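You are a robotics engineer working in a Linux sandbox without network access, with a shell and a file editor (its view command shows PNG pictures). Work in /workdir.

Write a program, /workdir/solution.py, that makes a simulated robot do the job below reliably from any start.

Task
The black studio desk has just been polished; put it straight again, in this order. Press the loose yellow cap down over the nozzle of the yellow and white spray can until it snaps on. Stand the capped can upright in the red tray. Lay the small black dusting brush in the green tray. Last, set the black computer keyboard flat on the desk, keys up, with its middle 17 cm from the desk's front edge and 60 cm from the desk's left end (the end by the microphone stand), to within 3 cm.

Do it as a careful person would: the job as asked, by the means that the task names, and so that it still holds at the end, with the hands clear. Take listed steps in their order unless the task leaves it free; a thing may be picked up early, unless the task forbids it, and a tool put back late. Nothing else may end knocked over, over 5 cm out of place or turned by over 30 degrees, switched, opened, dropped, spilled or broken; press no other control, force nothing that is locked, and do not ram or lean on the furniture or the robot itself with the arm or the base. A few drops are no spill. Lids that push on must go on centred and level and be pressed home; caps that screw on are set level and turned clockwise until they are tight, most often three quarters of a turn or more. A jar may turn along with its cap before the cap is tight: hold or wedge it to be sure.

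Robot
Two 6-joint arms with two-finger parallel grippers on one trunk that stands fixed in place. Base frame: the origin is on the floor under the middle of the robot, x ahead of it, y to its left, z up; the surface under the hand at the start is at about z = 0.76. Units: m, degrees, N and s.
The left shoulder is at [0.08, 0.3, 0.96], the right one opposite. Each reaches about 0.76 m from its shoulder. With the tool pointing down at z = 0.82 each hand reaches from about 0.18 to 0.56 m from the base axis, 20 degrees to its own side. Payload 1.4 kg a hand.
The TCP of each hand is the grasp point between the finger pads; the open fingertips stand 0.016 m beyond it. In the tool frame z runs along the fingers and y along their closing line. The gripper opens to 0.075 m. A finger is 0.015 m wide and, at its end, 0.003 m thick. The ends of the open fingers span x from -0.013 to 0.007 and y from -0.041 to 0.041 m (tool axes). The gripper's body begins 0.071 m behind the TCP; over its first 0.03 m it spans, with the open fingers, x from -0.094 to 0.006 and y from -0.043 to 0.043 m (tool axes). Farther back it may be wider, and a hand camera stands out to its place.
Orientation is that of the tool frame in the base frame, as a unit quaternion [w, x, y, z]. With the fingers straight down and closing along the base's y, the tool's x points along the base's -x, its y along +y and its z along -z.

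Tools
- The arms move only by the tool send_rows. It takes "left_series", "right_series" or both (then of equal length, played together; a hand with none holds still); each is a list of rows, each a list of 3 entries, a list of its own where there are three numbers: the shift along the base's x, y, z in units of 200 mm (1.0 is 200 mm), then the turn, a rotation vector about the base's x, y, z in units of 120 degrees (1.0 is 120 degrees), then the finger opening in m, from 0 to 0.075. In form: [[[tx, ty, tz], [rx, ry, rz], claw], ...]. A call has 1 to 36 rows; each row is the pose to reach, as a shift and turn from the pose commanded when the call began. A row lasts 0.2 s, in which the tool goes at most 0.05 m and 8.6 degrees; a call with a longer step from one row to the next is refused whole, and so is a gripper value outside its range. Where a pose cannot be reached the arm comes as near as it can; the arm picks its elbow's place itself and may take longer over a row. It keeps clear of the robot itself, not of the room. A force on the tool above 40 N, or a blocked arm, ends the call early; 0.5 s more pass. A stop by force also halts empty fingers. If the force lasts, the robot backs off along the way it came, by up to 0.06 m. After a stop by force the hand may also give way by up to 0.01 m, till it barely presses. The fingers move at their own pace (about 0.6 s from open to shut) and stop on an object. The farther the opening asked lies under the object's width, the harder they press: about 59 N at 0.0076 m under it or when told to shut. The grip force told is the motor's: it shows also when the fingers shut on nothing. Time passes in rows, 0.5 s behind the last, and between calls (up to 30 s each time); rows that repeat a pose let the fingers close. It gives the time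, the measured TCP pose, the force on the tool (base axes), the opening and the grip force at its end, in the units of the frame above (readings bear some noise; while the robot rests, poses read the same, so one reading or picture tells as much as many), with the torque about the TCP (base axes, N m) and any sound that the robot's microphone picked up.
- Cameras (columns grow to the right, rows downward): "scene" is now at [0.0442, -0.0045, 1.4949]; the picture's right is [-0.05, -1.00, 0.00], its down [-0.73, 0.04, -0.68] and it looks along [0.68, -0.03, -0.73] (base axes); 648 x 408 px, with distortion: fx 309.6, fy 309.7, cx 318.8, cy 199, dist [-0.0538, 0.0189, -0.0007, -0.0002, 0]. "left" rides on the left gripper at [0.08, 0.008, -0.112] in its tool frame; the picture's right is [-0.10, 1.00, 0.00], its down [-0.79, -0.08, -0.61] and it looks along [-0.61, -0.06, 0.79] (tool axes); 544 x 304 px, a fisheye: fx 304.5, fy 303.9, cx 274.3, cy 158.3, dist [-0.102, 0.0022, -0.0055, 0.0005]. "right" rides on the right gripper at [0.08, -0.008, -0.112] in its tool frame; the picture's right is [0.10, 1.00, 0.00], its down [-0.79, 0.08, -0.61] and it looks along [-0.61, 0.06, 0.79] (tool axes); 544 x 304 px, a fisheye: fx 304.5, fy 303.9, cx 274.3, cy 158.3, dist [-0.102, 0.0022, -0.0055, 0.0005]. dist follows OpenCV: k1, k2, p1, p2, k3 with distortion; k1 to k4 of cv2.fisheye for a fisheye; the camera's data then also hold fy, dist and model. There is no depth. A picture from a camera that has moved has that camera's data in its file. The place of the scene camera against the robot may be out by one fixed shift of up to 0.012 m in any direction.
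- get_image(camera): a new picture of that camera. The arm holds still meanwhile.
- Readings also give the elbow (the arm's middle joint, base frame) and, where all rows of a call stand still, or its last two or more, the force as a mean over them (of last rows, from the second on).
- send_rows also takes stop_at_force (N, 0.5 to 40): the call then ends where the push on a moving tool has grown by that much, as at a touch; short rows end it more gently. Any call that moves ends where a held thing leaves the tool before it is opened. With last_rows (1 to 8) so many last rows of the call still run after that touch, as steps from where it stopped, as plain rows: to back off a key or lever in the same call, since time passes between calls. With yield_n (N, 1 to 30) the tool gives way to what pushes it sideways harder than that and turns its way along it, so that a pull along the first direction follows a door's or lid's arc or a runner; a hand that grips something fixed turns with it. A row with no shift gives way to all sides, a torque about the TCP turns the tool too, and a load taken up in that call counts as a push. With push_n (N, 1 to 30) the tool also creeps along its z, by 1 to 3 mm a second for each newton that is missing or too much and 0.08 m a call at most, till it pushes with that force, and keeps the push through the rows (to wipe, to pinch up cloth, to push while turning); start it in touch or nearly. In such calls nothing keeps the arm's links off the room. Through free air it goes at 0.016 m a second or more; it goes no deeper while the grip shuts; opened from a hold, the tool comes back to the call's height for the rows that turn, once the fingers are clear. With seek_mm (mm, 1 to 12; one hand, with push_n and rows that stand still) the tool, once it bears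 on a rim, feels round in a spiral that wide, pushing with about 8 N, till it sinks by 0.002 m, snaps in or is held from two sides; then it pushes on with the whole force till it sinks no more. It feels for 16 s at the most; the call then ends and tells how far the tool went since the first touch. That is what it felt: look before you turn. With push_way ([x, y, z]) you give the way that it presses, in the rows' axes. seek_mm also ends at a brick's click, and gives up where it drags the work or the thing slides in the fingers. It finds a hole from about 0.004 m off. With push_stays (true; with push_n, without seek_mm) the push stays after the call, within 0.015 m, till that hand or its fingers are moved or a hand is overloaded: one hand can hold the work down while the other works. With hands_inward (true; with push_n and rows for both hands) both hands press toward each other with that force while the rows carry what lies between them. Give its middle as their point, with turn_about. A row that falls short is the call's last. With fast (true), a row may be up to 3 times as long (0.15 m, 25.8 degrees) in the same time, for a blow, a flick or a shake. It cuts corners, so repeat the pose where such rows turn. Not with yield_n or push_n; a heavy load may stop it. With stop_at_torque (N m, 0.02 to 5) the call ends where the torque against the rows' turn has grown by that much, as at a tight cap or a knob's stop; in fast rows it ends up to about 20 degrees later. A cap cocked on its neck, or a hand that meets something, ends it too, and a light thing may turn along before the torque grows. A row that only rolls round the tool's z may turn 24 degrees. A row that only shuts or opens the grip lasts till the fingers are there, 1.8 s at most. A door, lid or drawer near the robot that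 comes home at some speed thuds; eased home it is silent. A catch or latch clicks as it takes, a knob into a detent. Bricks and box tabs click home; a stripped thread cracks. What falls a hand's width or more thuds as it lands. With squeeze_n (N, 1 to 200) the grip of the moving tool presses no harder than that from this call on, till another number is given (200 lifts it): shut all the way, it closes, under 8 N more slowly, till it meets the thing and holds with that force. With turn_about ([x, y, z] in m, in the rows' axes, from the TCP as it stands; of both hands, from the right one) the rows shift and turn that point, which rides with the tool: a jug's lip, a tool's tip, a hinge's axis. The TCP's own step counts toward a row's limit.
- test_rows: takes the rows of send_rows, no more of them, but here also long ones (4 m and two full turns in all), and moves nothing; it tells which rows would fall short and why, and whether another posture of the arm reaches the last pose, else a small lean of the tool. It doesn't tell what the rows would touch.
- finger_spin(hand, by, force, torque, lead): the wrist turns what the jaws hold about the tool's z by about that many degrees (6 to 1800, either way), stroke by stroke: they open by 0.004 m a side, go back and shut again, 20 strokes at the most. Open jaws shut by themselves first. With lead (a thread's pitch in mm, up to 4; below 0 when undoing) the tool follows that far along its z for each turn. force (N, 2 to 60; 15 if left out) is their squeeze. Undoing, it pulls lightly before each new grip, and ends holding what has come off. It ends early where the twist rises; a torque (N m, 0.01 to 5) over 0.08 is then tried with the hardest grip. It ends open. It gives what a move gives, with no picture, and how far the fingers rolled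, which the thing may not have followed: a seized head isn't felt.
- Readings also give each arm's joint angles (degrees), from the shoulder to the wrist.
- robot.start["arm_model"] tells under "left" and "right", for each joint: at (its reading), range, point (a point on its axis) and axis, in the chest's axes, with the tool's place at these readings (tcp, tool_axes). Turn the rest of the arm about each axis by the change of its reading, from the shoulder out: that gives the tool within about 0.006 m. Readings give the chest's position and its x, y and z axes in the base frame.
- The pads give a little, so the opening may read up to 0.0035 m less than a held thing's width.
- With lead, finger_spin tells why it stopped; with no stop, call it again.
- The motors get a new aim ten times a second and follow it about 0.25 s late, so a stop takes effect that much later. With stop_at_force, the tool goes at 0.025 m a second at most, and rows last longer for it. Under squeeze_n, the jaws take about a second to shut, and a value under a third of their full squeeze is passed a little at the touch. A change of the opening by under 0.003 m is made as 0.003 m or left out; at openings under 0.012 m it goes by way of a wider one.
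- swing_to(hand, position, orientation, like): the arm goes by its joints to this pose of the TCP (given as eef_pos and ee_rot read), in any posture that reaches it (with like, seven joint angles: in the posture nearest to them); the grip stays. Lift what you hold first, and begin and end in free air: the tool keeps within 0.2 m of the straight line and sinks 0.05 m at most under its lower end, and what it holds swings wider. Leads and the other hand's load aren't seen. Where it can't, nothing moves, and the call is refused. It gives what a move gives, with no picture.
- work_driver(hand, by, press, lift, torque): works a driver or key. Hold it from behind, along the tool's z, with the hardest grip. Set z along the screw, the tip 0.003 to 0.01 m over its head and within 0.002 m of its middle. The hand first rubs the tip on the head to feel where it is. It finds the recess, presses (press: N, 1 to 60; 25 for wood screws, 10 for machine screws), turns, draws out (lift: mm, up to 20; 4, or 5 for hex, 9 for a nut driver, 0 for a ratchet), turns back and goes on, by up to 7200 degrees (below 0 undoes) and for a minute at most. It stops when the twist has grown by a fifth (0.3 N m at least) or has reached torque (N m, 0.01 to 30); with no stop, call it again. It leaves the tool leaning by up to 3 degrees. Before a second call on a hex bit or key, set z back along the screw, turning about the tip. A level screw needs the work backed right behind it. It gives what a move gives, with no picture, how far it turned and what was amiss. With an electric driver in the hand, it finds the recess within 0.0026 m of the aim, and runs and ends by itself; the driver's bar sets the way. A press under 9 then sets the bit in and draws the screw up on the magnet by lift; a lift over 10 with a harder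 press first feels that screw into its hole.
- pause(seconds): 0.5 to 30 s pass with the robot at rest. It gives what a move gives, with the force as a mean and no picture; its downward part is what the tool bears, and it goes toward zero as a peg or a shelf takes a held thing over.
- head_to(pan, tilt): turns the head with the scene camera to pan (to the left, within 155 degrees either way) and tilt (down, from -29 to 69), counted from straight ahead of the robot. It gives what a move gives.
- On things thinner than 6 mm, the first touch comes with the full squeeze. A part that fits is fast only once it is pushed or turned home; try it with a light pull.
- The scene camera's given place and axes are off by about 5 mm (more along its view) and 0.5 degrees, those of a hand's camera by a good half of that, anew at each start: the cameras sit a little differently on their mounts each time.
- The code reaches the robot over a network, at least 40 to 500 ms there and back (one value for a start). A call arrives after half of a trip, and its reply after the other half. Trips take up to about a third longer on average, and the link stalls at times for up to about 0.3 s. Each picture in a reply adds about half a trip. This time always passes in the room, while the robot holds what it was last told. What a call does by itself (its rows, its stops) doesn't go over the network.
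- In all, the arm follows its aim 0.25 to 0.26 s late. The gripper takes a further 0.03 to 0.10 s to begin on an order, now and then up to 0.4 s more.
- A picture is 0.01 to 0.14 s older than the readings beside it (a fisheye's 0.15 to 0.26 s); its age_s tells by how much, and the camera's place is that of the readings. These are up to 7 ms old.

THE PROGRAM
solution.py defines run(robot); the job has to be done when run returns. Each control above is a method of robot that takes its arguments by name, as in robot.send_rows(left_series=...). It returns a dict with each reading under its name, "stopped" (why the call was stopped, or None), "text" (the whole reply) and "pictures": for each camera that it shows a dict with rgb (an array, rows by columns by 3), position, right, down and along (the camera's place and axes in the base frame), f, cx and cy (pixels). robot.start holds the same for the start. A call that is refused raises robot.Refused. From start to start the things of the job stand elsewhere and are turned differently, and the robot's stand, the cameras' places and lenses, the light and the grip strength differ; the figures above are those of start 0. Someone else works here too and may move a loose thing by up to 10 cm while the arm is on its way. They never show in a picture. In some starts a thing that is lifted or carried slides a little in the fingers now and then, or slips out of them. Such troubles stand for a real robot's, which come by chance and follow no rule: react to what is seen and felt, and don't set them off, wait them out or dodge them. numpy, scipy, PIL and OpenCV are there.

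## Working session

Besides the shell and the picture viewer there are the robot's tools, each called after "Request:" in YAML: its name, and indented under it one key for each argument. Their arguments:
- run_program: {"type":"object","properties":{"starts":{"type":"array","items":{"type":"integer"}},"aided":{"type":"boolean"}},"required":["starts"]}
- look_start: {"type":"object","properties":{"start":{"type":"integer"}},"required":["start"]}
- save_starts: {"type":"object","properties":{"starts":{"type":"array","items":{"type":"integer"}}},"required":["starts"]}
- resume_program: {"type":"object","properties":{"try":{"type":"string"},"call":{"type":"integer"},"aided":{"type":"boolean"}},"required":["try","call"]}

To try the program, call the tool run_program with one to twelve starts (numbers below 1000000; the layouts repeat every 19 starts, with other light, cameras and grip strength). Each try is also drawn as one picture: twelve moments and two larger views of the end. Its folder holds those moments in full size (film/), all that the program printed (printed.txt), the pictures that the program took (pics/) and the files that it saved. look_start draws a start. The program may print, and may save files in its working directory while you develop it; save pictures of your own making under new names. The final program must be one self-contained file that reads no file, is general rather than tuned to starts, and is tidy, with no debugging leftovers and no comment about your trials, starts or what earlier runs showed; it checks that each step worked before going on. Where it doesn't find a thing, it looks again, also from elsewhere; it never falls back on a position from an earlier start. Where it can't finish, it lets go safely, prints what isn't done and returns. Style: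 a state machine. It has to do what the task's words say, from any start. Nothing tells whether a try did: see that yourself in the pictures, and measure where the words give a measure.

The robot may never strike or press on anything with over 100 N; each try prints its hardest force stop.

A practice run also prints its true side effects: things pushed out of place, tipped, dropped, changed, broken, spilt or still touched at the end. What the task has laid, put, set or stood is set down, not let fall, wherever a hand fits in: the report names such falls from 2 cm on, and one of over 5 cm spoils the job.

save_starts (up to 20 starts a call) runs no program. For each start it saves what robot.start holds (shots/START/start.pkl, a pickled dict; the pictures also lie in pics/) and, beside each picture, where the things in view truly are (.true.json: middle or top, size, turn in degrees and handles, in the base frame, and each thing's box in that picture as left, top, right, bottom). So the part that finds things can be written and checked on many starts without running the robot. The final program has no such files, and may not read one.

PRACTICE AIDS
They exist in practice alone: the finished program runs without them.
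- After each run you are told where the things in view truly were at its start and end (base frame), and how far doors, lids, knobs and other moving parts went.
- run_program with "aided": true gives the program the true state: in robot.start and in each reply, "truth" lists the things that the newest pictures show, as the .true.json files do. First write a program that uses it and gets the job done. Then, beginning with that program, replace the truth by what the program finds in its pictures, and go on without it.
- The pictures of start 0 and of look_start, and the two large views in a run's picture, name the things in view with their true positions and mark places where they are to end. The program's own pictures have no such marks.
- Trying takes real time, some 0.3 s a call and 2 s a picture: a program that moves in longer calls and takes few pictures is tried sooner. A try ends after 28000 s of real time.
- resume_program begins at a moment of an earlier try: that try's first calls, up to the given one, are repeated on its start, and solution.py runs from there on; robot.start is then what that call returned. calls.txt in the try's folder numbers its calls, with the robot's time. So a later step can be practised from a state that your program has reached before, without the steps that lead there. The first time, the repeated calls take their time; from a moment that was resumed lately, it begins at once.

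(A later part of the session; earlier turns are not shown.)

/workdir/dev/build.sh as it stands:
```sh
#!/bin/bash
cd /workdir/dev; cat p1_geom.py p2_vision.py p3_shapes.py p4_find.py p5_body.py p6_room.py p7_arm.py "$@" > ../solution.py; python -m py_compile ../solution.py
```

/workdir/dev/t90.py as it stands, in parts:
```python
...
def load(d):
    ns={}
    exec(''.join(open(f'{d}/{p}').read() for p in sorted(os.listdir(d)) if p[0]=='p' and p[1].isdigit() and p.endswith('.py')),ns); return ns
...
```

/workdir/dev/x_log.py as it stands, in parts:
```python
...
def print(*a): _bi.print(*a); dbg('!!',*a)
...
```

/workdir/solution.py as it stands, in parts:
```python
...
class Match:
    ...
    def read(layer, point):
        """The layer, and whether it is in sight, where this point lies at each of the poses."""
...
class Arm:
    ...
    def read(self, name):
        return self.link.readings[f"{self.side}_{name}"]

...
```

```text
truly, at the end (base frame, m): furniture polish can middle [0.535, -0.233, 0.86], turned 97.0 degrees; reject tray top [0.531, -0.23, 0.763], turned -90.0 degrees; dusting brush middle [0.484, -0.35, 0.78], turned -180.0 degrees; tested tray top [0.48, -0.35, 0.763], turned 0.0 degrees; computer keyboard middle [0.466, 0.205, 0.768], turned -90.0 degrees; studio desk middle [0.71, -0.622, 0.384], turned -90.0 degrees; microfiber cloth middle [0.418, -0.552, 0.763], its own corners [[0.308, -0.459, 0.763], [0.324, -0.656, 0.763], [0.521, -0.641, 0.766], [0.506, -0.445, 0.763]], 100% lying open; tested tray middle [0.48, -0.35, 0.772], turned 0.0 degrees; lid middle [0.535, -0.233, 0.953], turned -98.0 degrees; metronome rod middle [0.56, -0.625, 0.877], turned to 0.0 degrees (shut 0.0, open 22.0); metronome middle [0.599, -0.625, 0.86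], turned -90.0 degrees; wireless mouse middle [0.62, -0.4, 0.779], turned -90.0 degrees; reject tray middle [0.531, -0.23, 0.772], turned -90.0 degrees; charging plug middle [0.599, -0.253, 0.763], turned -100.0 degrees; control key middle [0.417, 0.403, 0.784], slid to -0.0 (shut 0.0, open 0.004); system key middle [0.417, 0.38, 0.784], slid to -0.0 (shut 0.0, open 0.004)
truly, parts that move: right shift key slides from 0 (shut) to 4 (open) mm: -0 at the start, -0 to -0 on the way, -0 at the end; menu key slides from 0 (shut) to 4 (open) mm: -0 at the start, -0 to -0 on the way, -0 at the end; slash key slides from 0 (shut) to 4 (open) mm: -0 at the start, -0 to -0 on the way, -0 at the end; quote key slides from 0 (shut) to 4 (open) mm: -0 at the start, -0 to -0 on the way, -0 at the end; function key slides from 0 (shut) to 4 (open) mm: -0 at the start, -0 to -0 on the way, -0 at the end; enter key slides from 0 (shut) to 4 (open) mm: -0 at the start, -0 to -0 on the way, -0 at the end; right control key slides from 0 (shut) to 4 (open) mm: -0 at the start, -0 to -0 on the way, -0 at the end; semicolon key slides from 0 (shut) to 4 (open) mm: -0 at the start, -0 to -0 on the way, -0 at the end
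The desk is put straight.

start 116: the program ran to its end; ended at 415 s after 297 calls; force stops 0; side effects: none; picture: runs/051_start116/film.png
truly, at the start (base frame, m): furniture polish can middle [0.415, -0.179, 0.857], turned 170.0 degrees; reject tray top [0.53, -0.23, 0.763], turned -90.0 degrees; dusting brush middle [0.349, -0.367, 0.777], turned -175.0 degrees; tested tray top [0.48, -0.35, 0.763], turned 0.0 degrees; computer keyboard middle [0.384, 0.269, 0.768], turned -91.0 degrees; studio desk middle [0.71, -0.622, 0.384], turned -90.0 degrees; o key middle [0.393, 0.292, 0.784], slid to -0.0 (shut 0.0, open 0.004); i key middle [0.393, 0.311, 0.784], slid to -0.0 (shut 0.0, open 0.004); nine key middle [0.412, 0.301, 0.784], slid to -0.0 (shut 0.0, open 0.004); zero key middle [0.411, 0.283, 0.784], slid to -0.0 (shut 0.0, open 0.004); eight key middle [0.412, 0.32, 0.784], slid to -0.0 (shut 0.0, open 0.004); k key middle [0.374, 0.307, 0.784], slid to -0.0 (shut 0.0, open 0.004); p key middle [0.393, 0.274, 0.784], slid to -0.0 (shut 0.0, open 0.004); l key middle [0.374, 0.288, 0.784], slid to -0.0 (shut 0.0, open 0.004); u key middle [0.393, 0.33, 0.784], slid to -0.0 (shut 0.0, open 0.004); j key middle [0.375, 0.325, 0.784], slid to -0.0 (shut 0.0, open 0.004)
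truly, at the end (base frame, m): furniture polish can middle [0.534, -0.232, 0.86], turned 175.0 degrees; reject tray top [0.53, -0.23, 0.763], turned -90.0 degrees; dusting brush middle [0.481, -0.347, 0.78], turned -179.0 degrees; tested tray top [0.48, -0.35, 0.763], turned 0.0 degrees; computer keyboard middle [0.472, 0.203, 0.768], turned -89.0 degrees; studio desk middle [0.71, -0.622, 0.384], turned -90.0 degrees; microfiber cloth middle [0.418, -0.552, 0.763], its own corners [[0.308, -0.459, 0.763], [0.324, -0.656, 0.763], [0.521, -0.641, 0.766], [0.506, -0.445, 0.763]], 100% lying open; tested tray middle [0.48, -0.35, 0.772], turned 0.0 degrees; lid middle [0.534, -0.232, 0.953], turned -99.0 degrees; metronome rod middle [0.56, -0.625, 0.877], turned to 0.0 degrees (shut 0.0, open 22.0); metronome middle [0.599, -0.625, 0.86], turned -90.0 degrees; wireless mouse middle [0.62, -0.4, 0.779], turned -90.0 degrees; reject tray middle [0.53, -0.23, 0.772], turned -90.0 degrees; charging plug middle [0.599, -0.253, 0.763], turned -100.0 degrees; control key middle [0.421, 0.401, 0.784], slid to -0.0 (shut 0.0, open 0.004)
truly, parts that move: o key slides from 0 (shut) to 4 (open) mm: -0 at the start, -0 to -0 on the way, -0 at the end; i key slides from 0 (shut) to 4 (open) mm: -0 at the start, -0 to -0 on the way, -0 at the end; nine key slides from 0 (shut) to 4 (open) mm: -0 at the start, -0 to -0 on the way, -0 at the end; zero key slides from 0 (shut) to 4 (open) mm: -0 at the start, -0 to -0 on the way, -0 at the end; eight key slides from 0 (shut) to 4 (open) mm: -0 at the start, -0 to -0 on the way, -0 at the end; k key slides from 0 (shut) to 4 (open) mm: -0 at the start, -0 to -0 on the way, -0 at the end; p key slides from 0 (shut) to 4 (open) mm: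 -0 at the start, -0 to -0 on the way, -0 at the end; l key slides from 0 (shut) to 4 (open) mm: -0 at the start, -0 to -0 on the way, -0 at the end
take_brush: the right arm was hindered: stopped in row 5 (right hand): the held thing left the tool; the commanded pose is now the measured one
The desk is put straight.

start 117: the program ran to its end; ended at 384 s after 269 calls; force stops 0; side effects: none; picture: runs/051_start117/film.png
truly, at the start (base frame, m): furniture polish can middle [0.544, -0.053, 0.857], turned 57.0 degrees; reject tray top [0.58, -0.18, 0.763], turned -90.0 degrees; dusting brush middle [0.394, -0.326, 0.777], turned -93.0 degrees; tested tray top [0.53, -0.3, 0.763], turned 0.0 degrees; computer keyboard middle [0.483, 0.425, 0.768], turned -91.0 degrees; studio desk middle [0.76, -0.572, 0.384], turned -90.0 degrees; right key middle [0.434, 0.304, 0.784], slid to -0.0 (shut 0.0, open 0.004); down key middle [0.434, 0.323, 0.784], slid to -0.0 (shut 0.0, open 0.004); keypad zero key middle [0.433, 0.271, 0.784], slid to -0.0 (shut 0.0, open 0.004); left key middle [0.434, 0.342, 0.784], slid to -0.0 (shut 0.0, open 0.004); up key middle [0.453, 0.323, 0.784], slid to -0.0 (shut 0.0, open 0.004); keypad one key middle [0.452, 0.28, 0.784], slid to -0.0 (shut 0.0, open 0.004); keypad two key middle [0.452, 0.262, 0.784], slid to -0.0 (shut 0.0, open 0.004); keypad period key middle [0.433, 0.243, 0.784], slid to -0.0 (shut 0.0, open 0.004); right control key middle [0.435, 0.367, 0.784], slid to -0.0 (shut 0.0, open 0.004); keypad four key middle [0.471, 0.28, 0.784], slid to -0.0 (shut 0.0, open 0.004)
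truly, at the end (base frame, m): furniture polish can middle [0.585, -0.181, 0.86], turned 59.0 degrees; reject tray top [0.58, -0.18, 0.763], turned -90.0 degrees; dusting brush middle [0.53, -0.301, 0.78], turned 0.0 degrees; tested tray top [0.53, -0.3, 0.763], turned 0.0 degrees; computer keyboard middle [0.514, 0.258, 0.768], turned -93.0 degrees; studio desk middle [0.76, -0.572, 0.384], turned -90.0 degrees; microfiber cloth middle [0.468, -0.502, 0.763], its own corners [[0.358, -0.409, 0.763], [0.374, -0.606, 0.763], [0.571, -0.591, 0.766], [0.556, -0.395, 0.763]], 100% lying open; metronome weight middle [0.61, -0.575, 0.902], slid to 0.04 (shut 0.0, open 0.075); metronome rod middle [0.61, -0.575, 0.877], turned to 0.0 degrees (shut 0.0, open 22.0); tested tray middle [0.53, -0.3, 0.772], turned 0.0 degrees; lid middle [0.585, -0.181, 0.953], turned -94.0 degrees; metronome middle [0.649, -0.575, 0.86], turned -90.0 degrees; wireless mouse middle [0.67, -0.35, 0.779], turned -90.0 degrees; reject tray middle [0.58, -0.18, 0.772], turned -90.0 degrees
truly, parts that move: right key slides from 0 (shut) to 4 (open) mm: -0 at the start, -0 to -0 on the way, -0 at the end; down key slides from 0 (shut) to 4 (open) mm: -0 at the start, -0 to -0 on the way, -0 at the end; keypad zero key slides from 0 (shut) to 4 (open) mm: -0 at the start, -0 to -0 on the way, -0 at the end; left key slides from 0 (shut) to 4 (open) mm: -0 at the start, -0 to -0 on the way, -0 at the end; up key slides from 0 (shut) to 4 (open) mm: -0 at the start, -0 to -0 on the way, -0 at the end; keypad one key slides from 0 (shut) to 4 (open) mm: -0 at the start, -0 to -0 on the way, -0 at the end; keypad two key slides from 0 (shut) to 4 (open) mm: -0 at the start, -0 to -0 on the way, -0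 at the end; keypad period key slides from 0 (shut) to 4 (open) mm: -0 at the start, -0 to -0 on the way, -0 at the end
The desk is put straight.

start 118: the program ran to its end; ended at 320 s after 252 calls; force stops 0; side effects: none; picture: runs/051_start118/film.png
truly, at the start (base frame, m): furniture polish can middle [0.474, -0.115, 0.857], turned 51.0 degrees; reject tray top [0.48, -0.23, 0.763], turned -90.0 degrees; dusting brush middle [0.295, -0.258, 0.777], turned 131.0 degrees; tested tray top [0.43, -0.35, 0.763], turned 0.0 degrees; computer keyboard middle [0.393, 0.314, 0.768], turned -91.0 degrees; studio desk middle [0.66, -0.622, 0.384], turned -90.0 degrees; open bracket key middle [0.401, 0.3, 0.784], slid to -0.0 (shut 0.0, open 0.004); quote key middle [0.383, 0.295, 0.784], slid to -0.0 (shut 0.0, open 0.004); p key middle [0.402, 0.319, 0.784], slid to -0.0 (shut 0.0, open 0.004); semicolon key middle [0.383, 0.314, 0.784], slid to -0.0 (shut 0.0, open 0.004); close bracket key middle [0.401, 0.281, 0.784], slid to -0.0 (shut 0.0, open 0.004); minus key middle [0.42, 0.309, 0.784], slid to -0.0 (shut 0.0, open 0.004); equals key middle [0.42, 0.29, 0.784], slid to -0.0 (shut 0.0, open 0.004); slash key middle [0.364, 0.305, 0.784], slid to -0.0 (shut 0.0, open 0.004); l key middle [0.383, 0.333, 0.784], slid to -0.0 (shut 0.0, open 0.004); zero key middle [0.42, 0.328, 0.784], slid to -0.0 (shut 0.0, open 0.004)
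truly, at the end (base frame, m): furniture polish can middle [0.48, -0.231, 0.86], turned 53.0 degrees; reject tray top [0.48, -0.23, 0.763], turned -90.0 degrees; dusting brush middle [0.429, -0.349, 0.78], turned -179.0 degrees; tested tray top [0.43, -0.35, 0.763], turned 0.0 degrees; computer keyboard middle [0.418, 0.208, 0.768], turned -91.0 degrees; studio desk middle [0.66, -0.622, 0.384], turned -90.0 degrees; microfiber cloth middle [0.368, -0.552, 0.763], its own corners [[0.258, -0.459, 0.763], [0.274, -0.656, 0.763], [0.471, -0.641, 0.766], [0.456, -0.445, 0.763]], 100% lying open; lid middle [0.48, -0.231, 0.953], turned -98.0 degrees; tested tray middle [0.43, -0.35, 0.772], turned 0.0 degrees; metronome middle [0.549, -0.625, 0.86], turned -90.0 degrees; wireless mouse middle [0.57, -0.4, 0.779], turned -90.0 degrees; reject tray middle [0.48, -0.23, 0.772], turned -90.0 degrees; charging plug middle [0.549, -0.253, 0.763], turned -100.0 degrees; control key middle [0.374, 0.408, 0.784], slid to -0.0 (shut 0.0, open 0.004); system key middle [0.374, 0.384, 0.784], slid to -0.0 (shut 0.0, open 0.004); shift key middle [0.393, 0.398, 0.784], slid to -0.0 (shut 0.0, open 0.004)
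truly, parts that move: open bracket key slides from 0 (shut) to 4 (open) mm: -0 at the start, -0 to -0 on the way, -0 at the end; quote key slides from 0 (shut) to 4 (open) mm: -0 at the start, -0 to -0 on the way, -0 at the end; p key slides from 0 (shut) to 4 (open) mm: -0 at the start, -0 to -0 on the way, -0 at the end; semicolon key slides from 0 (shut) to 4 (open) mm: -0 at the start, -0 to -0 on the way, -0 at the end; close bracket key slides from 0 (shut) to 4 (open) mm: -0 at the start, -0 to -0 on the way, -0 at the end; minus key slides from 0 (shut) to 4 (open) mm: -0 at the start, -0 to -0 on the way, -0 at the end; equals key slides from 0 (shut) to 4 (open) mm: -0 at the start, -0 to -0 on the way, -0 at the end; slash key slides from 0 (shut) to 4 (open) mm: -0 at the start, -0 to -0 on the way, -0 at the end
The desk is put straight.

start 119: the program ran to its end; ended at 331 s after 260 calls; force stops 0; side effects: none; picture: runs/051_start119/film.png
truly, at the start (base frame, m): furniture polish can middle [0.489, -0.066, 0.857], turned 153.0 degrees; reject tray top [0.48, -0.18, 0.763], turned -90.0 degrees; dusting brush middle [0.334, -0.142, 0.777], turned -29.0 degrees; tested tray top [0.43, -0.3, 0.763], turned 0.0 degrees; computer keyboard middle [0.406, 0.415, 0.768], turned -91.0 degrees; studio desk middle [0.66, -0.572, 0.384], turned -90.0 degrees; page down key middle [0.413, 0.293, 0.784], slid to -0.0 (shut 0.0, open 0.004); end key middle [0.413, 0.312, 0.784], slid to -0.0 (shut 0.0, open 0.004); up key middle [0.376, 0.313, 0.784], slid to -0.0 (shut 0.0, open 0.004); keypad four key middle [0.394, 0.27, 0.784], slid to -0.0 (shut 0.0, open 0.004); keypad seven key middle [0.413, 0.27, 0.784], slid to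 -0.0 (shut 0.0, open 0.004); page up key middle [0.432, 0.293, 0.784], slid to -0.0 (shut 0.0, open 0.004); delete key middle [0.413, 0.331, 0.784], slid to -0.0 (shut 0.0, open 0.004); home key middle [0.432, 0.312, 0.784], slid to -0.0 (shut 0.0, open 0.004); keypad one key middle [0.375, 0.27, 0.784], slid to -0.0 (shut 0.0, open 0.004); right key middle [0.357, 0.294, 0.784], slid to -0.0 (shut 0.0, open 0.004)
truly, at the end (base frame, m): furniture polish can middle [0.483, -0.18, 0.86], turned 155.0 degrees; reject tray top [0.48, -0.18, 0.763], turned -90.0 degrees; dusting brush middle [0.432, -0.301, 0.78], turned 0.0 degrees; tested tray top [0.43, -0.3, 0.763], turned 0.0 degrees; computer keyboard middle [0.413, 0.266, 0.768], turned -90.0 degrees; studio desk middle [0.66, -0.572, 0.384], turned -90.0 degrees; metronome weight middle [0.51, -0.575, 0.902], slid to 0.04 (shut 0.0, open 0.075); microfiber cloth middle [0.368, -0.502, 0.763], its own corners [[0.258, -0.409, 0.763], [0.274, -0.606, 0.763], [0.471, -0.591, 0.766], [0.456, -0.395, 0.763]], 100% lying open; metronome rod middle [0.51, -0.575, 0.877], turned to 0.0 degrees (shut 0.0, open 22.0); tested tray middle [0.43, -0.3, 0.772], turned 0.0 degrees; metronome middle [0.549, -0.575, 0.86], turned -90.0 degrees; lid middle [0.483, -0.18, 0.953], turned -97.0 degrees; wireless mouse middle [0.57, -0.35, 0.779], turned -90.0 degrees; metronome winding key middle [0.56, -0.646, 0.79], turned to 0.0 degrees (shut 0.0, open 360.0); control key middle [0.367, 0.465, 0.784], slid to -0.0 (shut 0.0, open 0.004); system key middle [0.367, 0.442, 0.784], slid to -0.0 (shut 0.0, open 0.004)
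truly, parts that move: page down key slides from 0 (shut) to 4 (open) mm: -0 at the start, -0 to -0 on the way, -0 at the end; end key slides from 0 (shut) to 4 (open) mm: -0 at the start, -0 to -0 on the way, -0 at the end; up key slides from 0 (shut) to 4 (open) mm: -0 at the start, -0 to -0 on the way, -0 at the end; keypad four key slides from 0 (shut) to 4 (open) mm: -0 at the start, -0 to -0 on the way, -0 at the end; keypad seven key slides from 0 (shut) to 4 (open) mm: -0 at the start, -0 to -0 on the way, -0 at the end; page up key slides from 0 (shut) to 4 (open) mm: -0 at the start, -0 to -0 on the way, -0 at the end; delete key slides from 0 (shut) to 4 (open) mm: -0 at the start, -0 to -0 on the way, -0 at the end; home key slides from 0 (shut) to 4 (open) mm: -0 at the start, -0 to -0 on the way, -0 at the end
The desk is put straight.

start 120: the program ran to its end; ended at 460 s after 287 calls; force stops 0; side effects: none; picture: runs/051_start120/film.png
truly, at the start (base frame, m): furniture polish can middle [0.503, -0.048, 0.857], turned -139.0 degrees; reject tray top [0.48, -0.18, 0.763], turned -90.0 degrees; dusting brush middle [0.316, -0.153, 0.777], turned 160.0 degrees; tested tray top [0.43, -0.3, 0.763], turned 0.0 degrees; computer keyboard middle [0.319, 0.378, 0.768], turned -91.0 degrees; studio desk middle [0.66, -0.572, 0.384], turned -90.0 degrees; print key middle [0.37, 0.293, 0.784], slid to -0.0 (shut 0.0, open 0.004); f twelve key middle [0.37, 0.317, 0.784], slid to -0.0 (shut 0.0, open 0.004); scroll key middle [0.37, 0.274, 0.784], slid to -0.0 (shut 0.0, open 0.004); f eleven key middle [0.37, 0.335, 0.784], slid to -0.0 (shut 0.0, open 0.004); pause key middle [0.369, 0.256, 0.784], slid to -0.0 (shut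 0.0, open 0.004); insert key middle [0.345, 0.293, 0.784], slid to -0.0 (shut 0.0, open 0.004); home key middle [0.345, 0.275, 0.784], slid to -0.0 (shut 0.0, open 0.004); backspace key middle [0.346, 0.326, 0.784], slid to -0.0 (shut 0.0, open 0.004); f ten key middle [0.371, 0.354, 0.784], slid to -0.0 (shut 0.0, open 0.004); page up key middle [0.345, 0.256, 0.784], slid to -0.0 (shut 0.0, open 0.004)
truly, at the end (base frame, m): furniture polish can middle [0.483, -0.179, 0.86], turned -136.0 degrees; reject tray top [0.48, -0.18, 0.763], turned -90.0 degrees; dusting brush middle [0.432, -0.3, 0.78], turned -180.0 degrees; tested tray top [0.43, -0.3, 0.763], turned 0.0 degrees; computer keyboard middle [0.415, 0.266, 0.768], turned -84.0 degrees; studio desk middle [0.66, -0.572, 0.384], turned -90.0 degrees; metronome weight middle [0.51, -0.575, 0.902], slid to 0.04 (shut 0.0, open 0.075); microfiber cloth middle [0.368, -0.502, 0.763], its own corners [[0.258, -0.409, 0.763], [0.274, -0.606, 0.763], [0.471, -0.591, 0.766], [0.456, -0.395, 0.763]], 100% lying open; metronome rod middle [0.51, -0.575, 0.877], turned to 0.0 degrees (shut 0.0, open 22.0); tested tray middle [0.43, -0.3, 0.772], turned 0.0 degrees; metronome middle [0.549, -0.575, 0.86], turned -90.0 degrees; lid middle [0.483, -0.179, 0.953], turned -97.0 degrees; wireless mouse middle [0.57, -0.35, 0.779], turned -90.0 degrees; metronome winding key middle [0.56, -0.646, 0.79], turned to 0.0 degrees (shut 0.0, open 360.0); control key middle [0.347, 0.459, 0.784], slid to -0.0 (shut 0.0, open 0.004); system key middle [0.35, 0.436, 0.784], slid to -0.0 (shut 0.0, open 0.004)
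truly, parts that move: print key slides from 0 (shut) to 4 (open) mm: -0 at the start, -0 to -0 on the way, -0 at the end; f twelve key slides from 0 (shut) to 4 (open) mm: -0 at the start, -0 to -0 on the way, -0 at the end; scroll key slides from 0 (shut) to 4 (open) mm: -0 at the start, -0 to -0 on the way, -0 at the end; f eleven key slides from 0 (shut) to 4 (open) mm: -0 at the start, -0 to -0 on the way, -0 at the end; pause key slides from 0 (shut) to 4 (open) mm: -0 at the start, -0 to -0 on the way, -0 at the end; insert key slides from 0 (shut) to 4 (open) mm: -0 at the start, -0 to -0 on the way, -0 at the end; home key slides from 0 (shut) to 4 (open) mm: -0 at the start, -0 to -0 on the way, -0 at the end; backspace key slides from 0 (shut) to 4 (open) mm: -0 at the start, -0 to -0 on the way, -0 at the end
shift_keyboard: the left arm was hindered: stopped in row 2 (left hand): the arm was blocked (hand on something outside); the commanded pose is now the measured one
The desk is put straight.

start 121: the program ran to its end; ended at 267 s after 227 calls; force stops 0; side effects: none; picture: runs/051_start121/film.png
truly, at the start (base frame, m): furniture polish can middle [0.551, -0.072, 0.857], turned 21.0 degrees; reject tray top [0.58, -0.23, 0.763], turned -90.0 degrees; dusting brush middle [0.423, -0.168, 0.777], turned -172.0 degrees; tested tray top [0.53, -0.35, 0.763], turned 0.0 degrees; computer keyboard middle [0.534, 0.359, 0.768], turned -91.0 degrees; studio desk middle [0.76, -0.622, 0.384], turned -90.0 degrees; right control key middle [0.486, 0.301, 0.784], slid to -0.0 (shut 0.0, open 0.004); menu key middle [0.486, 0.325, 0.784], slid to -0.0 (shut 0.0, open 0.004); left key middle [0.485, 0.276, 0.784], slid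 to -0.0 (shut 0.0, open 0.004); down key middle [0.485, 0.257, 0.784], slid to -0.0 (shut 0.0, open 0.004); function key middle [0.486, 0.348, 0.784], slid to -0.0 (shut 0.0, open 0.004); right shift key middle [0.505, 0.315, 0.784], slid to -0.0 (shut 0.0, open 0.004); right key middle [0.485, 0.238, 0.784], slid to -0.0 (shut 0.0, open 0.004); right alt key middle [0.487, 0.371, 0.784], slid to -0.0 (shut 0.0, open 0.004); up key middle [0.504, 0.257, 0.784], slid to -0.0 (shut 0.0, open 0.004); slash key middle [0.505, 0.35, 0.784], slid to -0.0 (shut 0.0, open 0.004)
truly, at the end (base frame, m): furniture polish can middle [0.587, -0.233, 0.86], turned 19.0 degrees; reject tray top [0.58, -0.23, 0.763], turned -90.0 degrees; dusting brush middle [0.53, -0.35, 0.78], turned -179.0 degrees; tested tray top [0.53, -0.35, 0.763], turned 0.0 degrees; computer keyboard middle [0.531, 0.203, 0.768], turned -89.0 degrees; studio desk middle [0.76, -0.622, 0.384], turned -90.0 degrees; microfiber cloth middle [0.468, -0.552, 0.763], its own corners [[0.358, -0.459, 0.763], [0.374, -0.656, 0.763], [0.571, -0.641, 0.766], [0.556, -0.445, 0.763]], 100% lying open; tested tray middle [0.53, -0.35, 0.772], turned 0.0 degrees; lid middle [0.587, -0.233, 0.953], turned -115.0 degrees; metronome weight middle [0.61, -0.625, 0.902], slid to 0.04 (shut 0.0, open 0.075); metronome rod middle [0.61, -0.625, 0.877], turned to 0.0 degrees (shut 0.0, open 22.0); metronome middle [0.649, -0.625, 0.86], turned -90.0 degrees; reject tray middle [0.58, -0.23, 0.772], turned -90.0 degrees; wireless mouse middle [0.67, -0.4, 0.779], turned -90.0 degrees
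truly, parts that move: right control key slides from 0 (shut) to 4 (open) mm: -0 at the start, -0 to -0 on the way, -0 at the end; menu key slides from 0 (shut) to 4 (open) mm: -0 at the start, -0 to -0 on the way, -0 at the end; left key slides from 0 (shut) to 4 (open) mm: -0 at the start, -0 to -0 on the way, -0 at the end; down key slides from 0 (shut) to 4 (open) mm: -0 at the start, -0 to -0 on the way, -0 at the end; function key slides from 0 (shut) to 4 (open) mm: -0 at the start, -0 to -0 on the way, -0 at the end; right shift key slides from 0 (shut) to 4 (open) mm: -0 at the start, -0 to -0 on the way, -0 at the end; right key slides from 0 (shut) to 4 (open) mm: -0 at the start, -0 to -0 on the way, -0 at the end; right alt key slides from 0 (shut) to 4 (open) mm: -0 at the start, -0 to -0 on the way, -0 at the end
The desk is put straight.

start 122: the program ran to its end; ended at 312 s after 255 calls; force stops 0; side effects: none; picture: runs/051_start122/film.png
truly, at the start (base frame, m): furniture polish can middle [0.467, -0.065, 0.857], turned 86.0 degrees; reject tray top [0.48, -0.18, 0.763], turned -90.0 degrees; dusting brush middle [0.309, -0.257, 0.777], turned -137.0 degrees; tested tray top [0.43, -0.3, 0.763], turned 0.0 degrees; computer keyboard middle [0.394, 0.339, 0.768], turned -91.0 degrees; studio desk middle [0.66, -0.572, 0.384], turned -90.0 degrees; close bracket key middle [0.402, 0.306, 0.784], slid to -0.0 (shut 0.0, open 0.004); enter key middle [0.383, 0.29, 0.784], slid to -0.0 (shut 0.0, open 0.004); backslash key middle [0.402, 0.283, 0.784], slid to -0.0 (shut 0.0, open 0.004); quote key middle [0.384, 0.32, 0.784], slid to -0.0 (shut 0.0, open 0.004); open bracket key middle [0.402, 0.325, 0.784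], slid to -0.0 (shut 0.0, open 0.004); backspace key middle [0.421, 0.287, 0.784], slid to -0.0 (shut 0.0, open 0.004); equals key middle [0.421, 0.315, 0.784], slid to -0.0 (shut 0.0, open 0.004); right shift key middle [0.365, 0.295, 0.784], slid to -0.0 (shut 0.0, open 0.004); semicolon key middle [0.384, 0.339, 0.784], slid to -0.0 (shut 0.0, open 0.004); minus key middle [0.421, 0.334, 0.784], slid to -0.0 (shut 0.0, open 0.004)
truly, at the end (base frame, m): furniture polish can middle [0.48, -0.181, 0.86], turned 86.0 degrees; reject tray top [0.48, -0.18, 0.763], turned -90.0 degrees; dusting brush middle [0.433, -0.301, 0.78], turned 180.0 degrees; tested tray top [0.43, -0.3, 0.763], turned 0.0 degrees; computer keyboard middle [0.425, 0.253, 0.768], turned -89.0 degrees; studio desk middle [0.66, -0.572, 0.384], turned -90.0 degrees; microfiber cloth middle [0.368, -0.502, 0.763], its own corners [[0.258, -0.409, 0.763], [0.274, -0.606, 0.763], [0.471, -0.591, 0.766], [0.456, -0.395, 0.763]], 100% lying open; metronome weight middle [0.51, -0.575, 0.902], slid to 0.04 (shut 0.0, open 0.075); metronome rod middle [0.51, -0.575, 0.877], turned to 0.0 degrees (shut 0.0, open 22.0); tested tray middle [0.43, -0.3, 0.772], turned 0.0 degrees; metronome middle [0.549, -0.575, 0.86], turned -90.0 degrees; lid middle [0.48, -0.181, 0.953], turned -99.0 degrees; wireless mouse middle [0.57, -0.35, 0.779], turned -90.0 degrees; metronome winding key middle [0.56, -0.646, 0.79], turned to 0.0 degrees (shut 0.0, open 360.0); reject tray middle [0.48, -0.18, 0.772], turned -90.0 degrees; control key middle [0.373, 0.451, 0.784], slid to -0.0 (shut 0.0, open 0.004)
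truly, parts that move: close bracket key slides from 0 (shut) to 4 (open) mm: -0 at the start, -0 to -0 on the way, -0 at the end; enter key slides from 0 (shut) to 4 (open) mm: -0 at the start, -0 to -0 on the way, -0 at the end; backslash key slides from 0 (shut) to 4 (open) mm: -0 at the start, -0 to -0 on the way, -0 at the end; quote key slides from 0 (shut) to 4 (open) mm: -0 at the start, -0 to -0 on the way, -0 at the end; open bracket key slides from 0 (shut) to 4 (open) mm: -0 at the start, -0 to -0 on the way, -0 at the end; backspace key slides from 0 (shut) to 4 (open) mm: -0 at the start, -0 to -0 on the way, -0 at the end; equals key slides from 0 (shut) to 4 (open) mm: -0 at the start, -0 to -0 on the way, -0 at the end; right shift key slides from 0 (shut) to 4 (open) mm: -0 at the start, -0 to -0 on the way, -0 at the end
The desk is put straight.

start 123: the program ran to its end; ended at 302 s after 250 calls; force stops 0; side effects: none; picture: runs/051_start123/film.png
truly, at the start (base frame, m): furniture polish can middle [0.554, -0.055, 0.857], turned 60.0 degrees; reject tray top [0.53, -0.18, 0.763], turned -90.0 degrees; dusting brush middle [0.404, -0.182, 0.777], turned -52.0 degrees; tested tray top [0.48, -0.3, 0.763], turned 0.0 degrees; computer keyboard middle [0.367, 0.354, 0.768], turned -91.0 degrees; studio desk middle [0.71, -0.572, 0.384], turned -90.0 degrees; backspace key middle [0.394, 0.302, 0.784], slid to -0.0 (shut 0.0, open 0.004); f eleven key middle [0.418, 0.311, 0.784], slid to -0.0 (shut 0.0, open 0.004); backslash key middle [0.375, 0.298, 0.784], slid to -0.0 (shut 0.0, open 0.004); f twelve key middle [0.418, 0.293, 0.784], slid to -0.0 (shut 0.0, open 0.004); equals key middle [0.394, 0.33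, 0.784], slid to -0.0 (shut 0.0, open 0.004); close bracket key middle [0.375, 0.321, 0.784], slid to -0.0 (shut 0.0, open 0.004); f ten key middle [0.419, 0.33, 0.784], slid to -0.0 (shut 0.0, open 0.004); insert key middle [0.393, 0.269, 0.784], slid to -0.0 (shut 0.0, open 0.004); print key middle [0.418, 0.269, 0.784], slid to -0.0 (shut 0.0, open 0.004); enter key middle [0.356, 0.305, 0.784], slid to -0.0 (shut 0.0, open 0.004)
truly, at the end (base frame, m): furniture polish can middle [0.537, -0.177, 0.86], turned 63.0 degrees; reject tray top [0.53, -0.18, 0.763], turned -90.0 degrees; dusting brush middle [0.478, -0.3, 0.78], turned 0.0 degrees; tested tray top [0.48, -0.3, 0.763], turned 0.0 degrees; computer keyboard middle [0.468, 0.257, 0.768], turned -86.0 degrees; studio desk middle [0.71, -0.572, 0.384], turned -90.0 degrees; microfiber cloth middle [0.418, -0.502, 0.763], its own corners [[0.308, -0.409, 0.763], [0.324, -0.606, 0.763], [0.521, -0.591, 0.766], [0.506, -0.395, 0.763]], 100% lying open; metronome weight middle [0.56, -0.575, 0.902], slid to 0.04 (shut 0.0, open 0.075); metronome rod middle [0.56, -0.575, 0.877], turned to 0.0 degrees (shut 0.0, open 22.0); tested tray middle [0.48, -0.3, 0.772], turned 0.0 degrees; lid middle [0.537, -0.177, 0.953], turned -98.0 degrees; metronome middle [0.599, -0.575, 0.86], turned -90.0 degrees; wireless mouse middle [0.62, -0.35, 0.779], turned -90.0 degrees; metronome winding key middle [0.61, -0.646, 0.79], turned to 0.0 degrees (shut 0.0, open 360.0); reject tray middle [0.53, -0.18, 0.772], turned -90.0 degrees; control key middle [0.408, 0.453, 0.784], slid to -0.0 (shut 0.0, open 0.004)
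truly, parts that move: backspace key slides from 0 (shut) to 4 (open) mm: -0 at the start, -0 to -0 on the way, -0 at the end; f eleven key slides from 0 (shut) to 4 (open) mm: -0 at the start, -0 to -0 on the way, -0 at the end; backslash key slides from 0 (shut) to 4 (open) mm: -0 at the start, -0 to -0 on the way, -0 at the end; f twelve key slides from 0 (shut) to 4 (open) mm: -0 at the start, -0 to -0 on the way, -0 at the end; equals key slides from 0 (shut) to 4 (open) mm: -0 at the start, -0 to -0 on the way, -0 at the end; close bracket key slides from 0 (shut) to 4 (open) mm: -0 at the start, -0 to -0 on the way, -0 at the end; f ten key slides from 0 (shut) to 4 (open) mm: -0 at the start, -0 to -0 on the way, -0 at the end; insert key slides from 0 (shut) to 4 (open) mm: -0 at the start, -0 to -0 on the way, -0 at the end
The desk is put straight.
```

```bash
cd /workdir/runs/051_start120 && ls; tail -90 calls.txt | awk '{printf "%s:%s:%s ", $1,$2,$4}'; echo; python - <<'E'
import pickle
m=pickle.load(open('moves.pkl','rb'))
print(type(m), len(m)); print(str(m[-1])[:600] if isinstance(m,list) else list(m)[:10])
E
ls pics | tail -24 | tr '\n' ' '
```

```text
calls.txt
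film
film.png
pics
printed.txt
solution.py
198:292.7:send_rows 199:294.2:send_rows 200:295.8:send_rows 201:297.1:send_rows 202:298.6:send_rows 203:300.2:send_rows 204:301.7:send_rows 205:303.2:send_rows 206:304.7:send_rows 207:306.2:send_rows 208:307.7:send_rows 209:309.2:send_rows 210:310.7:send_rows 211:312.6:send_rows 212:314.3:send_rows 213:314.9:test_rows 214:318.6:send_rows 215:319.1:get_image 216:321.9:head_to 217:322.3:get_image 218:325.0:send_rows 219:334.1:test_rows 220:337.6:send_rows 221:338.9:send_rows 222:340.9:head_to 223:341.2:get_image 224:343.6:send_rows 225:345.1:send_rows 226:346.6:send_rows 227:348.2:send_rows 228:349.7:send_rows 229:351.2:send_rows 230:352.5:send_rows 231:353.8:send_rows 232:355.2:send_rows 233:356.5:send_rows 234:357.8:send_rows 235:359.1:send_rows 236:360.4:send_rows 237:361.7:send_rows 238:363.0:send_rows 239:364.5:send_rows 240:366.3:send_rows 241:368.2:pause 242:369.9:send_rows 243:371.6:send_rows 244:372.4:test_rows 245:377.1:send_rows 246:377.5:get_image 247:380.6:head_to 248:381.0:get_image 249:383.5:send_rows 250:391.5:test_rows 251:399.6:send_rows 252:401.5:send_rows 253:402.8:send_rows 254:404.8:head_to 255:405.2:get_image 256:407.4:send_rows 257:408.9:send_rows 258:410.5:send_rows 259:412.0:send_rows 260:413.5:send_rows 261:415.0:send_rows 262:416.4:send_rows 263:417.7:send_rows 264:419.0:send_rows 265:420.3:send_rows 266:421.6:send_rows 267:423.1:send_rows 268:424.4:send_rows 269:425.7:send_rows 270:427.0:send_rows 271:428.5:send_rows 272:430.0:send_rows 273:431.5:send_rows 274:433.0:send_rows 275:434.5:send_rows 276:436.0:send_rows 277:437.5:send_rows 278:439.1:send_rows 279:440.4:send_rows 280:442.3:send_rows 281:444.0:send_rows 282:444.6:test_rows 283:452.8:send_rows 284:455.2:send_rows 285:455.6:get_image 286:459.1:head_to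 287:459.5:get_image 
173_right.json 173_right.png 188_scene.json 188_scene.png 190_scene.json 190_scene.png 197_scene.json 197_scene.png 237_scene.json 237_scene.png 239_scene.json 239_scene.png 246_scene.json 246_scene.png 270_scene.json 270_scene.png 272_scene.json 272_scene.png 280_scene.json 280_scene.png 312_scene.json 312_scene.png 314_scene.json 314_scene.png Traceback (most recent call last):
  File "<stdin>", line 2, in <module>
FileNotFoundError: [Errno 2] No such file or directory: 'moves.pkl'
```

View /workdir/runs/051_start120/film.png

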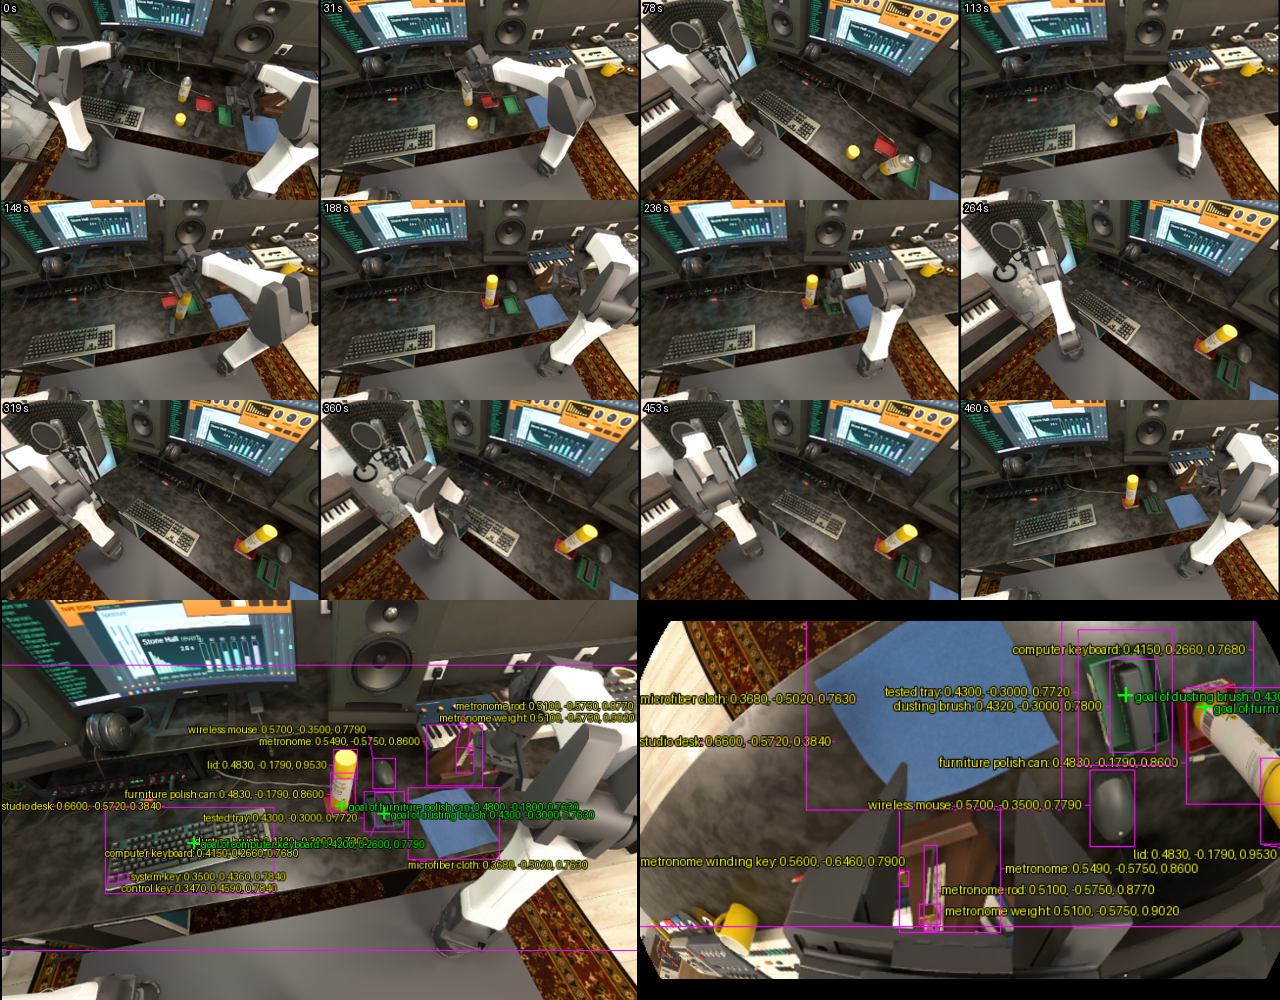

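```bash
cd /workdir/dev && cp ../solution.py final51.py && ./build.sh p8_job.py x_log.py x_dbg.py && cd /tmp && python -c "exec(open('/workdir/solution.py').read()); print('loads')"; cat /workdir/dev/sm.sh
```

```text
loads
#!/bin/bash
# sm.sh STARTS... : short summary
for s in "$@"; do d=$(ls -d /workdir/runs/*_start$s | tail -1); python - $d <<'P'
import sys,re
t=open(sys.argv[1]+'/log.txt').read().split('\n'); out=[]
for i,l in enumerate(t):
    if l.startswith('=='): out.append(l.split()[1].replace('survey','.').replace('shift_keyboard','kb'))
    elif l.startswith('!!'): out.append('<'+l[3:].split(': ',1)[-1]+'>')
    elif '**' in l:
        m=re.search(r'F \[.*?(-[\d.]+) *\] ft \[.*, (.*?)\]',t[i+1]) if i+1<len(t) else None
        out.append('**'+re.sub(r'\s+',' ',l.replace('**','').strip())[:70]+(f' F{m.group(1)} ft{m.group(2)}' if m else ''))
print(sys.argv[1][14:],' '.join(out))
P
done
```

Request:
run_program:
  starts: [120,116,112]
  aided: false

```text
start 120: the program ran to its end; ended at 471 s after 299 calls; force stops 0; side effects: none; picture: runs/052_start120/film.png
truly, at the start (base frame, m): furniture polish can middle [0.503, -0.048, 0.857], turned -139.0 degrees; reject tray top [0.48, -0.18, 0.763], turned -90.0 degrees; dusting brush middle [0.316, -0.153, 0.777], turned 160.0 degrees; tested tray top [0.43, -0.3, 0.763], turned 0.0 degrees; computer keyboard middle [0.319, 0.378, 0.768], turned -91.0 degrees; studio desk middle [0.66, -0.572, 0.384], turned -90.0 degrees; print key middle [0.37, 0.293, 0.784], slid to -0.0 (shut 0.0, open 0.004); f twelve key middle [0.37, 0.317, 0.784], slid to -0.0 (shut 0.0, open 0.004); scroll key middle [0.37, 0.274, 0.784], slid to -0.0 (shut 0.0, open 0.004); f eleven key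 middle [0.37, 0.335, 0.784], slid to -0.0 (shut 0.0, open 0.004); pause key middle [0.369, 0.256, 0.784], slid to -0.0 (shut 0.0, open 0.004); insert key middle [0.345, 0.293, 0.784], slid to -0.0 (shut 0.0, open 0.004); home key middle [0.345, 0.275, 0.784], slid to -0.0 (shut 0.0, open 0.004); backspace key middle [0.346, 0.326, 0.784], slid to -0.0 (shut 0.0, open 0.004); f ten key middle [0.371, 0.354, 0.784], slid to -0.0 (shut 0.0, open 0.004); page up key middle [0.345, 0.256, 0.784], slid to -0.0 (shut 0.0, open 0.004)
truly, at the end (base frame, m): furniture polish can middle [0.482, -0.179, 0.86], turned -137.0 degrees; reject tray top [0.48, -0.18, 0.763], turned -90.0 degrees; dusting brush middle [0.433, -0.3, 0.78], turned 180.0 degrees; tested tray top [0.43, -0.3, 0.763], turned 0.0 degrees; computer keyboard middle [0.407, 0.262, 0.768], turned -96.0 degrees; studio desk middle [0.66, -0.572, 0.384], turned -90.0 degrees; metronome weight middle [0.51, -0.575, 0.902], slid to 0.04 (shut 0.0, open 0.075); microfiber cloth middle [0.368, -0.502, 0.763], its own corners [[0.258, -0.409, 0.763], [0.274, -0.606, 0.763], [0.471, -0.591, 0.766], [0.456, -0.395, 0.763]], 100% lying open; metronome rod middle [0.51, -0.575, 0.877], turned to 0.0 degrees (shut 0.0, open 22.0); tested tray middle [0.43, -0.3, 0.772], turned 0.0 degrees; metronome middle [0.549, -0.575, 0.86], turned -90.0 degrees; lid middle [0.482, -0.179, 0.953], turned -98.0 degrees; wireless mouse middle [0.57, -0.35, 0.779], turned -90.0 degrees; metronome winding key middle [0.56, -0.646, 0.79], turned to 0.0 degrees (shut 0.0, open 360.0); reject tray middle [0.48, -0.18, 0.772], turned -90.0 degrees; control key middle [0.379, 0.464, 0.784], slid to -0.0 (shut 0.0, open 0.004)
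truly, parts that move: print key slides from 0 (shut) to 4 (open) mm: -0 at the start, -0 to -0 on the way, -0 at the end; f twelve key slides from 0 (shut) to 4 (open) mm: -0 at the start, -0 to -0 on the way, -0 at the end; scroll key slides from 0 (shut) to 4 (open) mm: -0 at the start, -0 to -0 on the way, -0 at the end; f eleven key slides from 0 (shut) to 4 (open) mm: -0 at the start, -0 to -0 on the way, -0 at the end; pause key slides from 0 (shut) to 4 (open) mm: -0 at the start, -0 to -0 on the way, -0 at the end; insert key slides from 0 (shut) to 4 (open) mm: -0 at the start, -0 to -0 on the way, -0 at the end; home key slides from 0 (shut) to 4 (open) mm: -0 at the start, -0 to -0 on the way, -0 at the end; backspace key slides from 0 (shut) to 4 (open) mm: -0 at the start, -0 to -0 on the way, -0 at the end
shift_keyboard: the left arm was hindered: stopped in row 2 (left hand): the arm was blocked (hand on something outside); the commanded pose is now the measured one
shift_keyboard: the keyboard does not give way
The desk is put straight.

start 116: the program ran to its end; ended at 372 s after 261 calls; force stops 0; side effects: none; picture: runs/052_start116/film.png
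truly, at the start (base frame, m): furniture polish can middle [0.415, -0.179, 0.857], turned 170.0 degrees; reject tray top [0.53, -0.23, 0.763], turned -90.0 degrees; dusting brush middle [0.349, -0.367, 0.777], turned -175.0 degrees; tested tray top [0.48, -0.35, 0.763], turned 0.0 degrees; computer keyboard middle [0.384, 0.269, 0.768], turned -91.0 degrees; studio desk middle [0.71, -0.622, 0.384], turned -90.0 degrees; o key middle [0.393, 0.292, 0.784], slid to -0.0 (shut 0.0, open 0.004); i key middle [0.393, 0.311, 0.784], slid to -0.0 (shut 0.0, open 0.004); nine key middle [0.412, 0.301, 0.784], slid to -0.0 (shut 0.0, open 0.004); zero key middle [0.411, 0.283, 0.784], slid to -0.0 (shut 0.0, open 0.004); eight key middle [0.412, 0.32, 0.784], slid to -0.0 (shut 0.0, open 0.004); k key middle [0.374, 0.307, 0.784], slid to -0.0 (shut 0.0, open 0.004); p key middle [0.393, 0.274, 0.784], slid to -0.0 (shut 0.0, open 0.004); l key middle [0.374, 0.288, 0.784], slid to -0.0 (shut 0.0, open 0.004); u key middle [0.393, 0.33, 0.784], slid to -0.0 (shut 0.0, open 0.004); j key middle [0.375, 0.325, 0.784], slid to -0.0 (shut 0.0, open 0.004)
truly, at the end (base frame, m): furniture polish can middle [0.535, -0.231, 0.86], turned 175.0 degrees; reject tray top [0.53, -0.23, 0.763], turned -90.0 degrees; dusting brush middle [0.481, -0.348, 0.78], turned -180.0 degrees; tested tray top [0.48, -0.35, 0.763], turned 0.0 degrees; computer keyboard middle [0.468, 0.209, 0.768], turned -88.0 degrees; studio desk middle [0.71, -0.622, 0.384], turned -90.0 degrees; microfiber cloth middle [0.418, -0.552, 0.763], its own corners [[0.308, -0.459, 0.763], [0.324, -0.656, 0.763], [0.521, -0.641, 0.766], [0.506, -0.445, 0.763]], 100% lying open; tested tray middle [0.48, -0.35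, 0.772], turned 0.0 degrees; lid middle [0.535, -0.231, 0.953], turned -99.0 degrees; metronome rod middle [0.56, -0.625, 0.877], turned to 0.0 degrees (shut 0.0, open 22.0); metronome middle [0.599, -0.625, 0.86], turned -90.0 degrees; wireless mouse middle [0.62, -0.4, 0.779], turned -90.0 degrees; reject tray middle [0.53, -0.23, 0.772], turned -90.0 degrees; charging plug middle [0.599, -0.253, 0.763], turned -100.0 degrees; control key middle [0.414, 0.406, 0.784], slid to -0.0 (shut 0.0, open 0.004); system key middle [0.415, 0.382, 0.784], slid to -0.0 (shut 0.0, open 0.004)
truly, parts that move: o key slides from 0 (shut) to 4 (open) mm: -0 at the start, -0 to -0 on the way, -0 at the end; i key slides from 0 (shut) to 4 (open) mm: -0 at the start, -0 to -0 on the way, -0 at the end; nine key slides from 0 (shut) to 4 (open) mm: -0 at the start, -0 to -0 on the way, -0 at the end; zero key slides from 0 (shut) to 4 (open) mm: -0 at the start, -0 to -0 on the way, -0 at the end; eight key slides from 0 (shut) to 4 (open) mm: -0 at the start, -0 to -0 on the way, -0 at the end; k key slides from 0 (shut) to 4 (open) mm: -0 at the start, -0 to -0 on the way, -0 at the end; p key slides from 0 (shut) to 4 (open) mm: -0 at the start, -0 to -0 on the way, -0 at the end; l key slides from 0 (shut) to 4 (open) mm: -0 at the start, -0 to -0 on the way, -0 at the end
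take_brush: the brush is not where it should be
The desk is put straight.

start 112: the program ran to its end; ended at 402 s after 296 calls; force stops 0; side effects: none; picture: runs/052_start112/film.png
truly, at the start (base frame, m): furniture polish can middle [0.529, 0.002, 0.857], turned -163.0 degrees; reject tray top [0.58, -0.18, 0.763], turned -90.0 degrees; dusting brush middle [0.487, -0.17, 0.777], turned -86.0 degrees; tested tray top [0.53, -0.3, 0.763], turned 0.0 degrees; computer keyboard middle [0.471, 0.355, 0.768], turned -91.0 degrees; studio desk middle [0.76, -0.572, 0.384], turned -90.0 degrees; right control key middle [0.423, 0.297, 0.784], slid to -0.0 (shut 0.0, open 0.004); menu key middle [0.423, 0.321, 0.784], slid to -0.0 (shut 0.0, open 0.004); left key middle [0.422, 0.272, 0.784], slid to -0.0 (shut 0.0, open 0.004); right shift key middle [0.442, 0.311, 0.784], slid to -0.0 (shut 0.0, open 0.004); function key middle [0.423, 0.344, 0.784], slid to -0.0 (shut 0.0, open 0.004); down key middle [0.422, 0.253, 0.784], slid to -0.0 (shut 0.0, open 0.004); slash key middle [0.442, 0.346, 0.784], slid to -0.0 (shut 0.0, open 0.004); enter key middle [0.46, 0.306, 0.784], slid to -0.0 (shut 0.0, open 0.004); up key middle [0.441, 0.253, 0.784], slid to -0.0 (shut 0.0, open 0.004); right alt key middle [0.424, 0.367, 0.784], slid to -0.0 (shut 0.0, open 0.004)
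truly, at the end (base frame, m): furniture polish can middle [0.582, -0.182, 0.86], turned -167.0 degrees; reject tray top [0.58, -0.18, 0.763], turned -90.0 degrees; dusting brush middle [0.537, -0.303, 0.78], turned 179.0 degrees; tested tray top [0.53, -0.3, 0.763], turned 0.0 degrees; computer keyboard middle [0.52, 0.251, 0.768], turned -88.0 degrees; studio desk middle [0.76, -0.572, 0.384], turned -90.0 degrees; microfiber cloth middle [0.468, -0.502, 0.763], its own corners [[0.358, -0.409, 0.763], [0.374, -0.606, 0.763], [0.571, -0.591, 0.766], [0.556, -0.395, 0.763]], 100% lying open; metronome weight middle [0.61, -0.575, 0.902], slid to 0.04 (shut 0.0, open 0.075); metronome rod middle [0.61, -0.575, 0.877], turned to 0.0 degrees (shut 0.0, open 22.0); tested tray middle [0.53, -0.3, 0.772], turned 0.0 degrees; lid middle [0.582, -0.182, 0.953], turned -85.0 degrees; metronome middle [0.649, -0.575, 0.86], turned -90.0 degrees; wireless mouse middle [0.67, -0.35, 0.779], turned -90.0 degrees; reject tray middle [0.58, -0.18, 0.772], turned -90.0 degrees
truly, parts that move: right control key slides from 0 (shut) to 4 (open) mm: -0 at the start, -0 to -0 on the way, -0 at the end; menu key slides from 0 (shut) to 4 (open) mm: -0 at the start, -0 to -0 on the way, -0 at the end; left key slides from 0 (shut) to 4 (open) mm: -0 at the start, -0 to -0 on the way, -0 at the end; right shift key slides from 0 (shut) to 4 (open) mm: -0 at the start, -0 to -0 on the way, -0 at the end; function key slides from 0 (shut) to 4 (open) mm: -0 at the start, -0 to -0 on the way, -0 at the end; down key slides from 0 (shut) to 4 (open) mm: -0 at the start, -0 to -0 on the way, -0 at the end; slash key slides from 0 (shut) to 4 (open) mm: -0 at the start, -0 to -0 on the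 way, -0 at the end; enter key slides from 0 (shut) to 4 (open) mm: -0 at the start, -0 to -0 on the way, -0 at the end
take_brush: the brush is not where it should be
take_brush: the right hand is held up
The desk is put straight.
```

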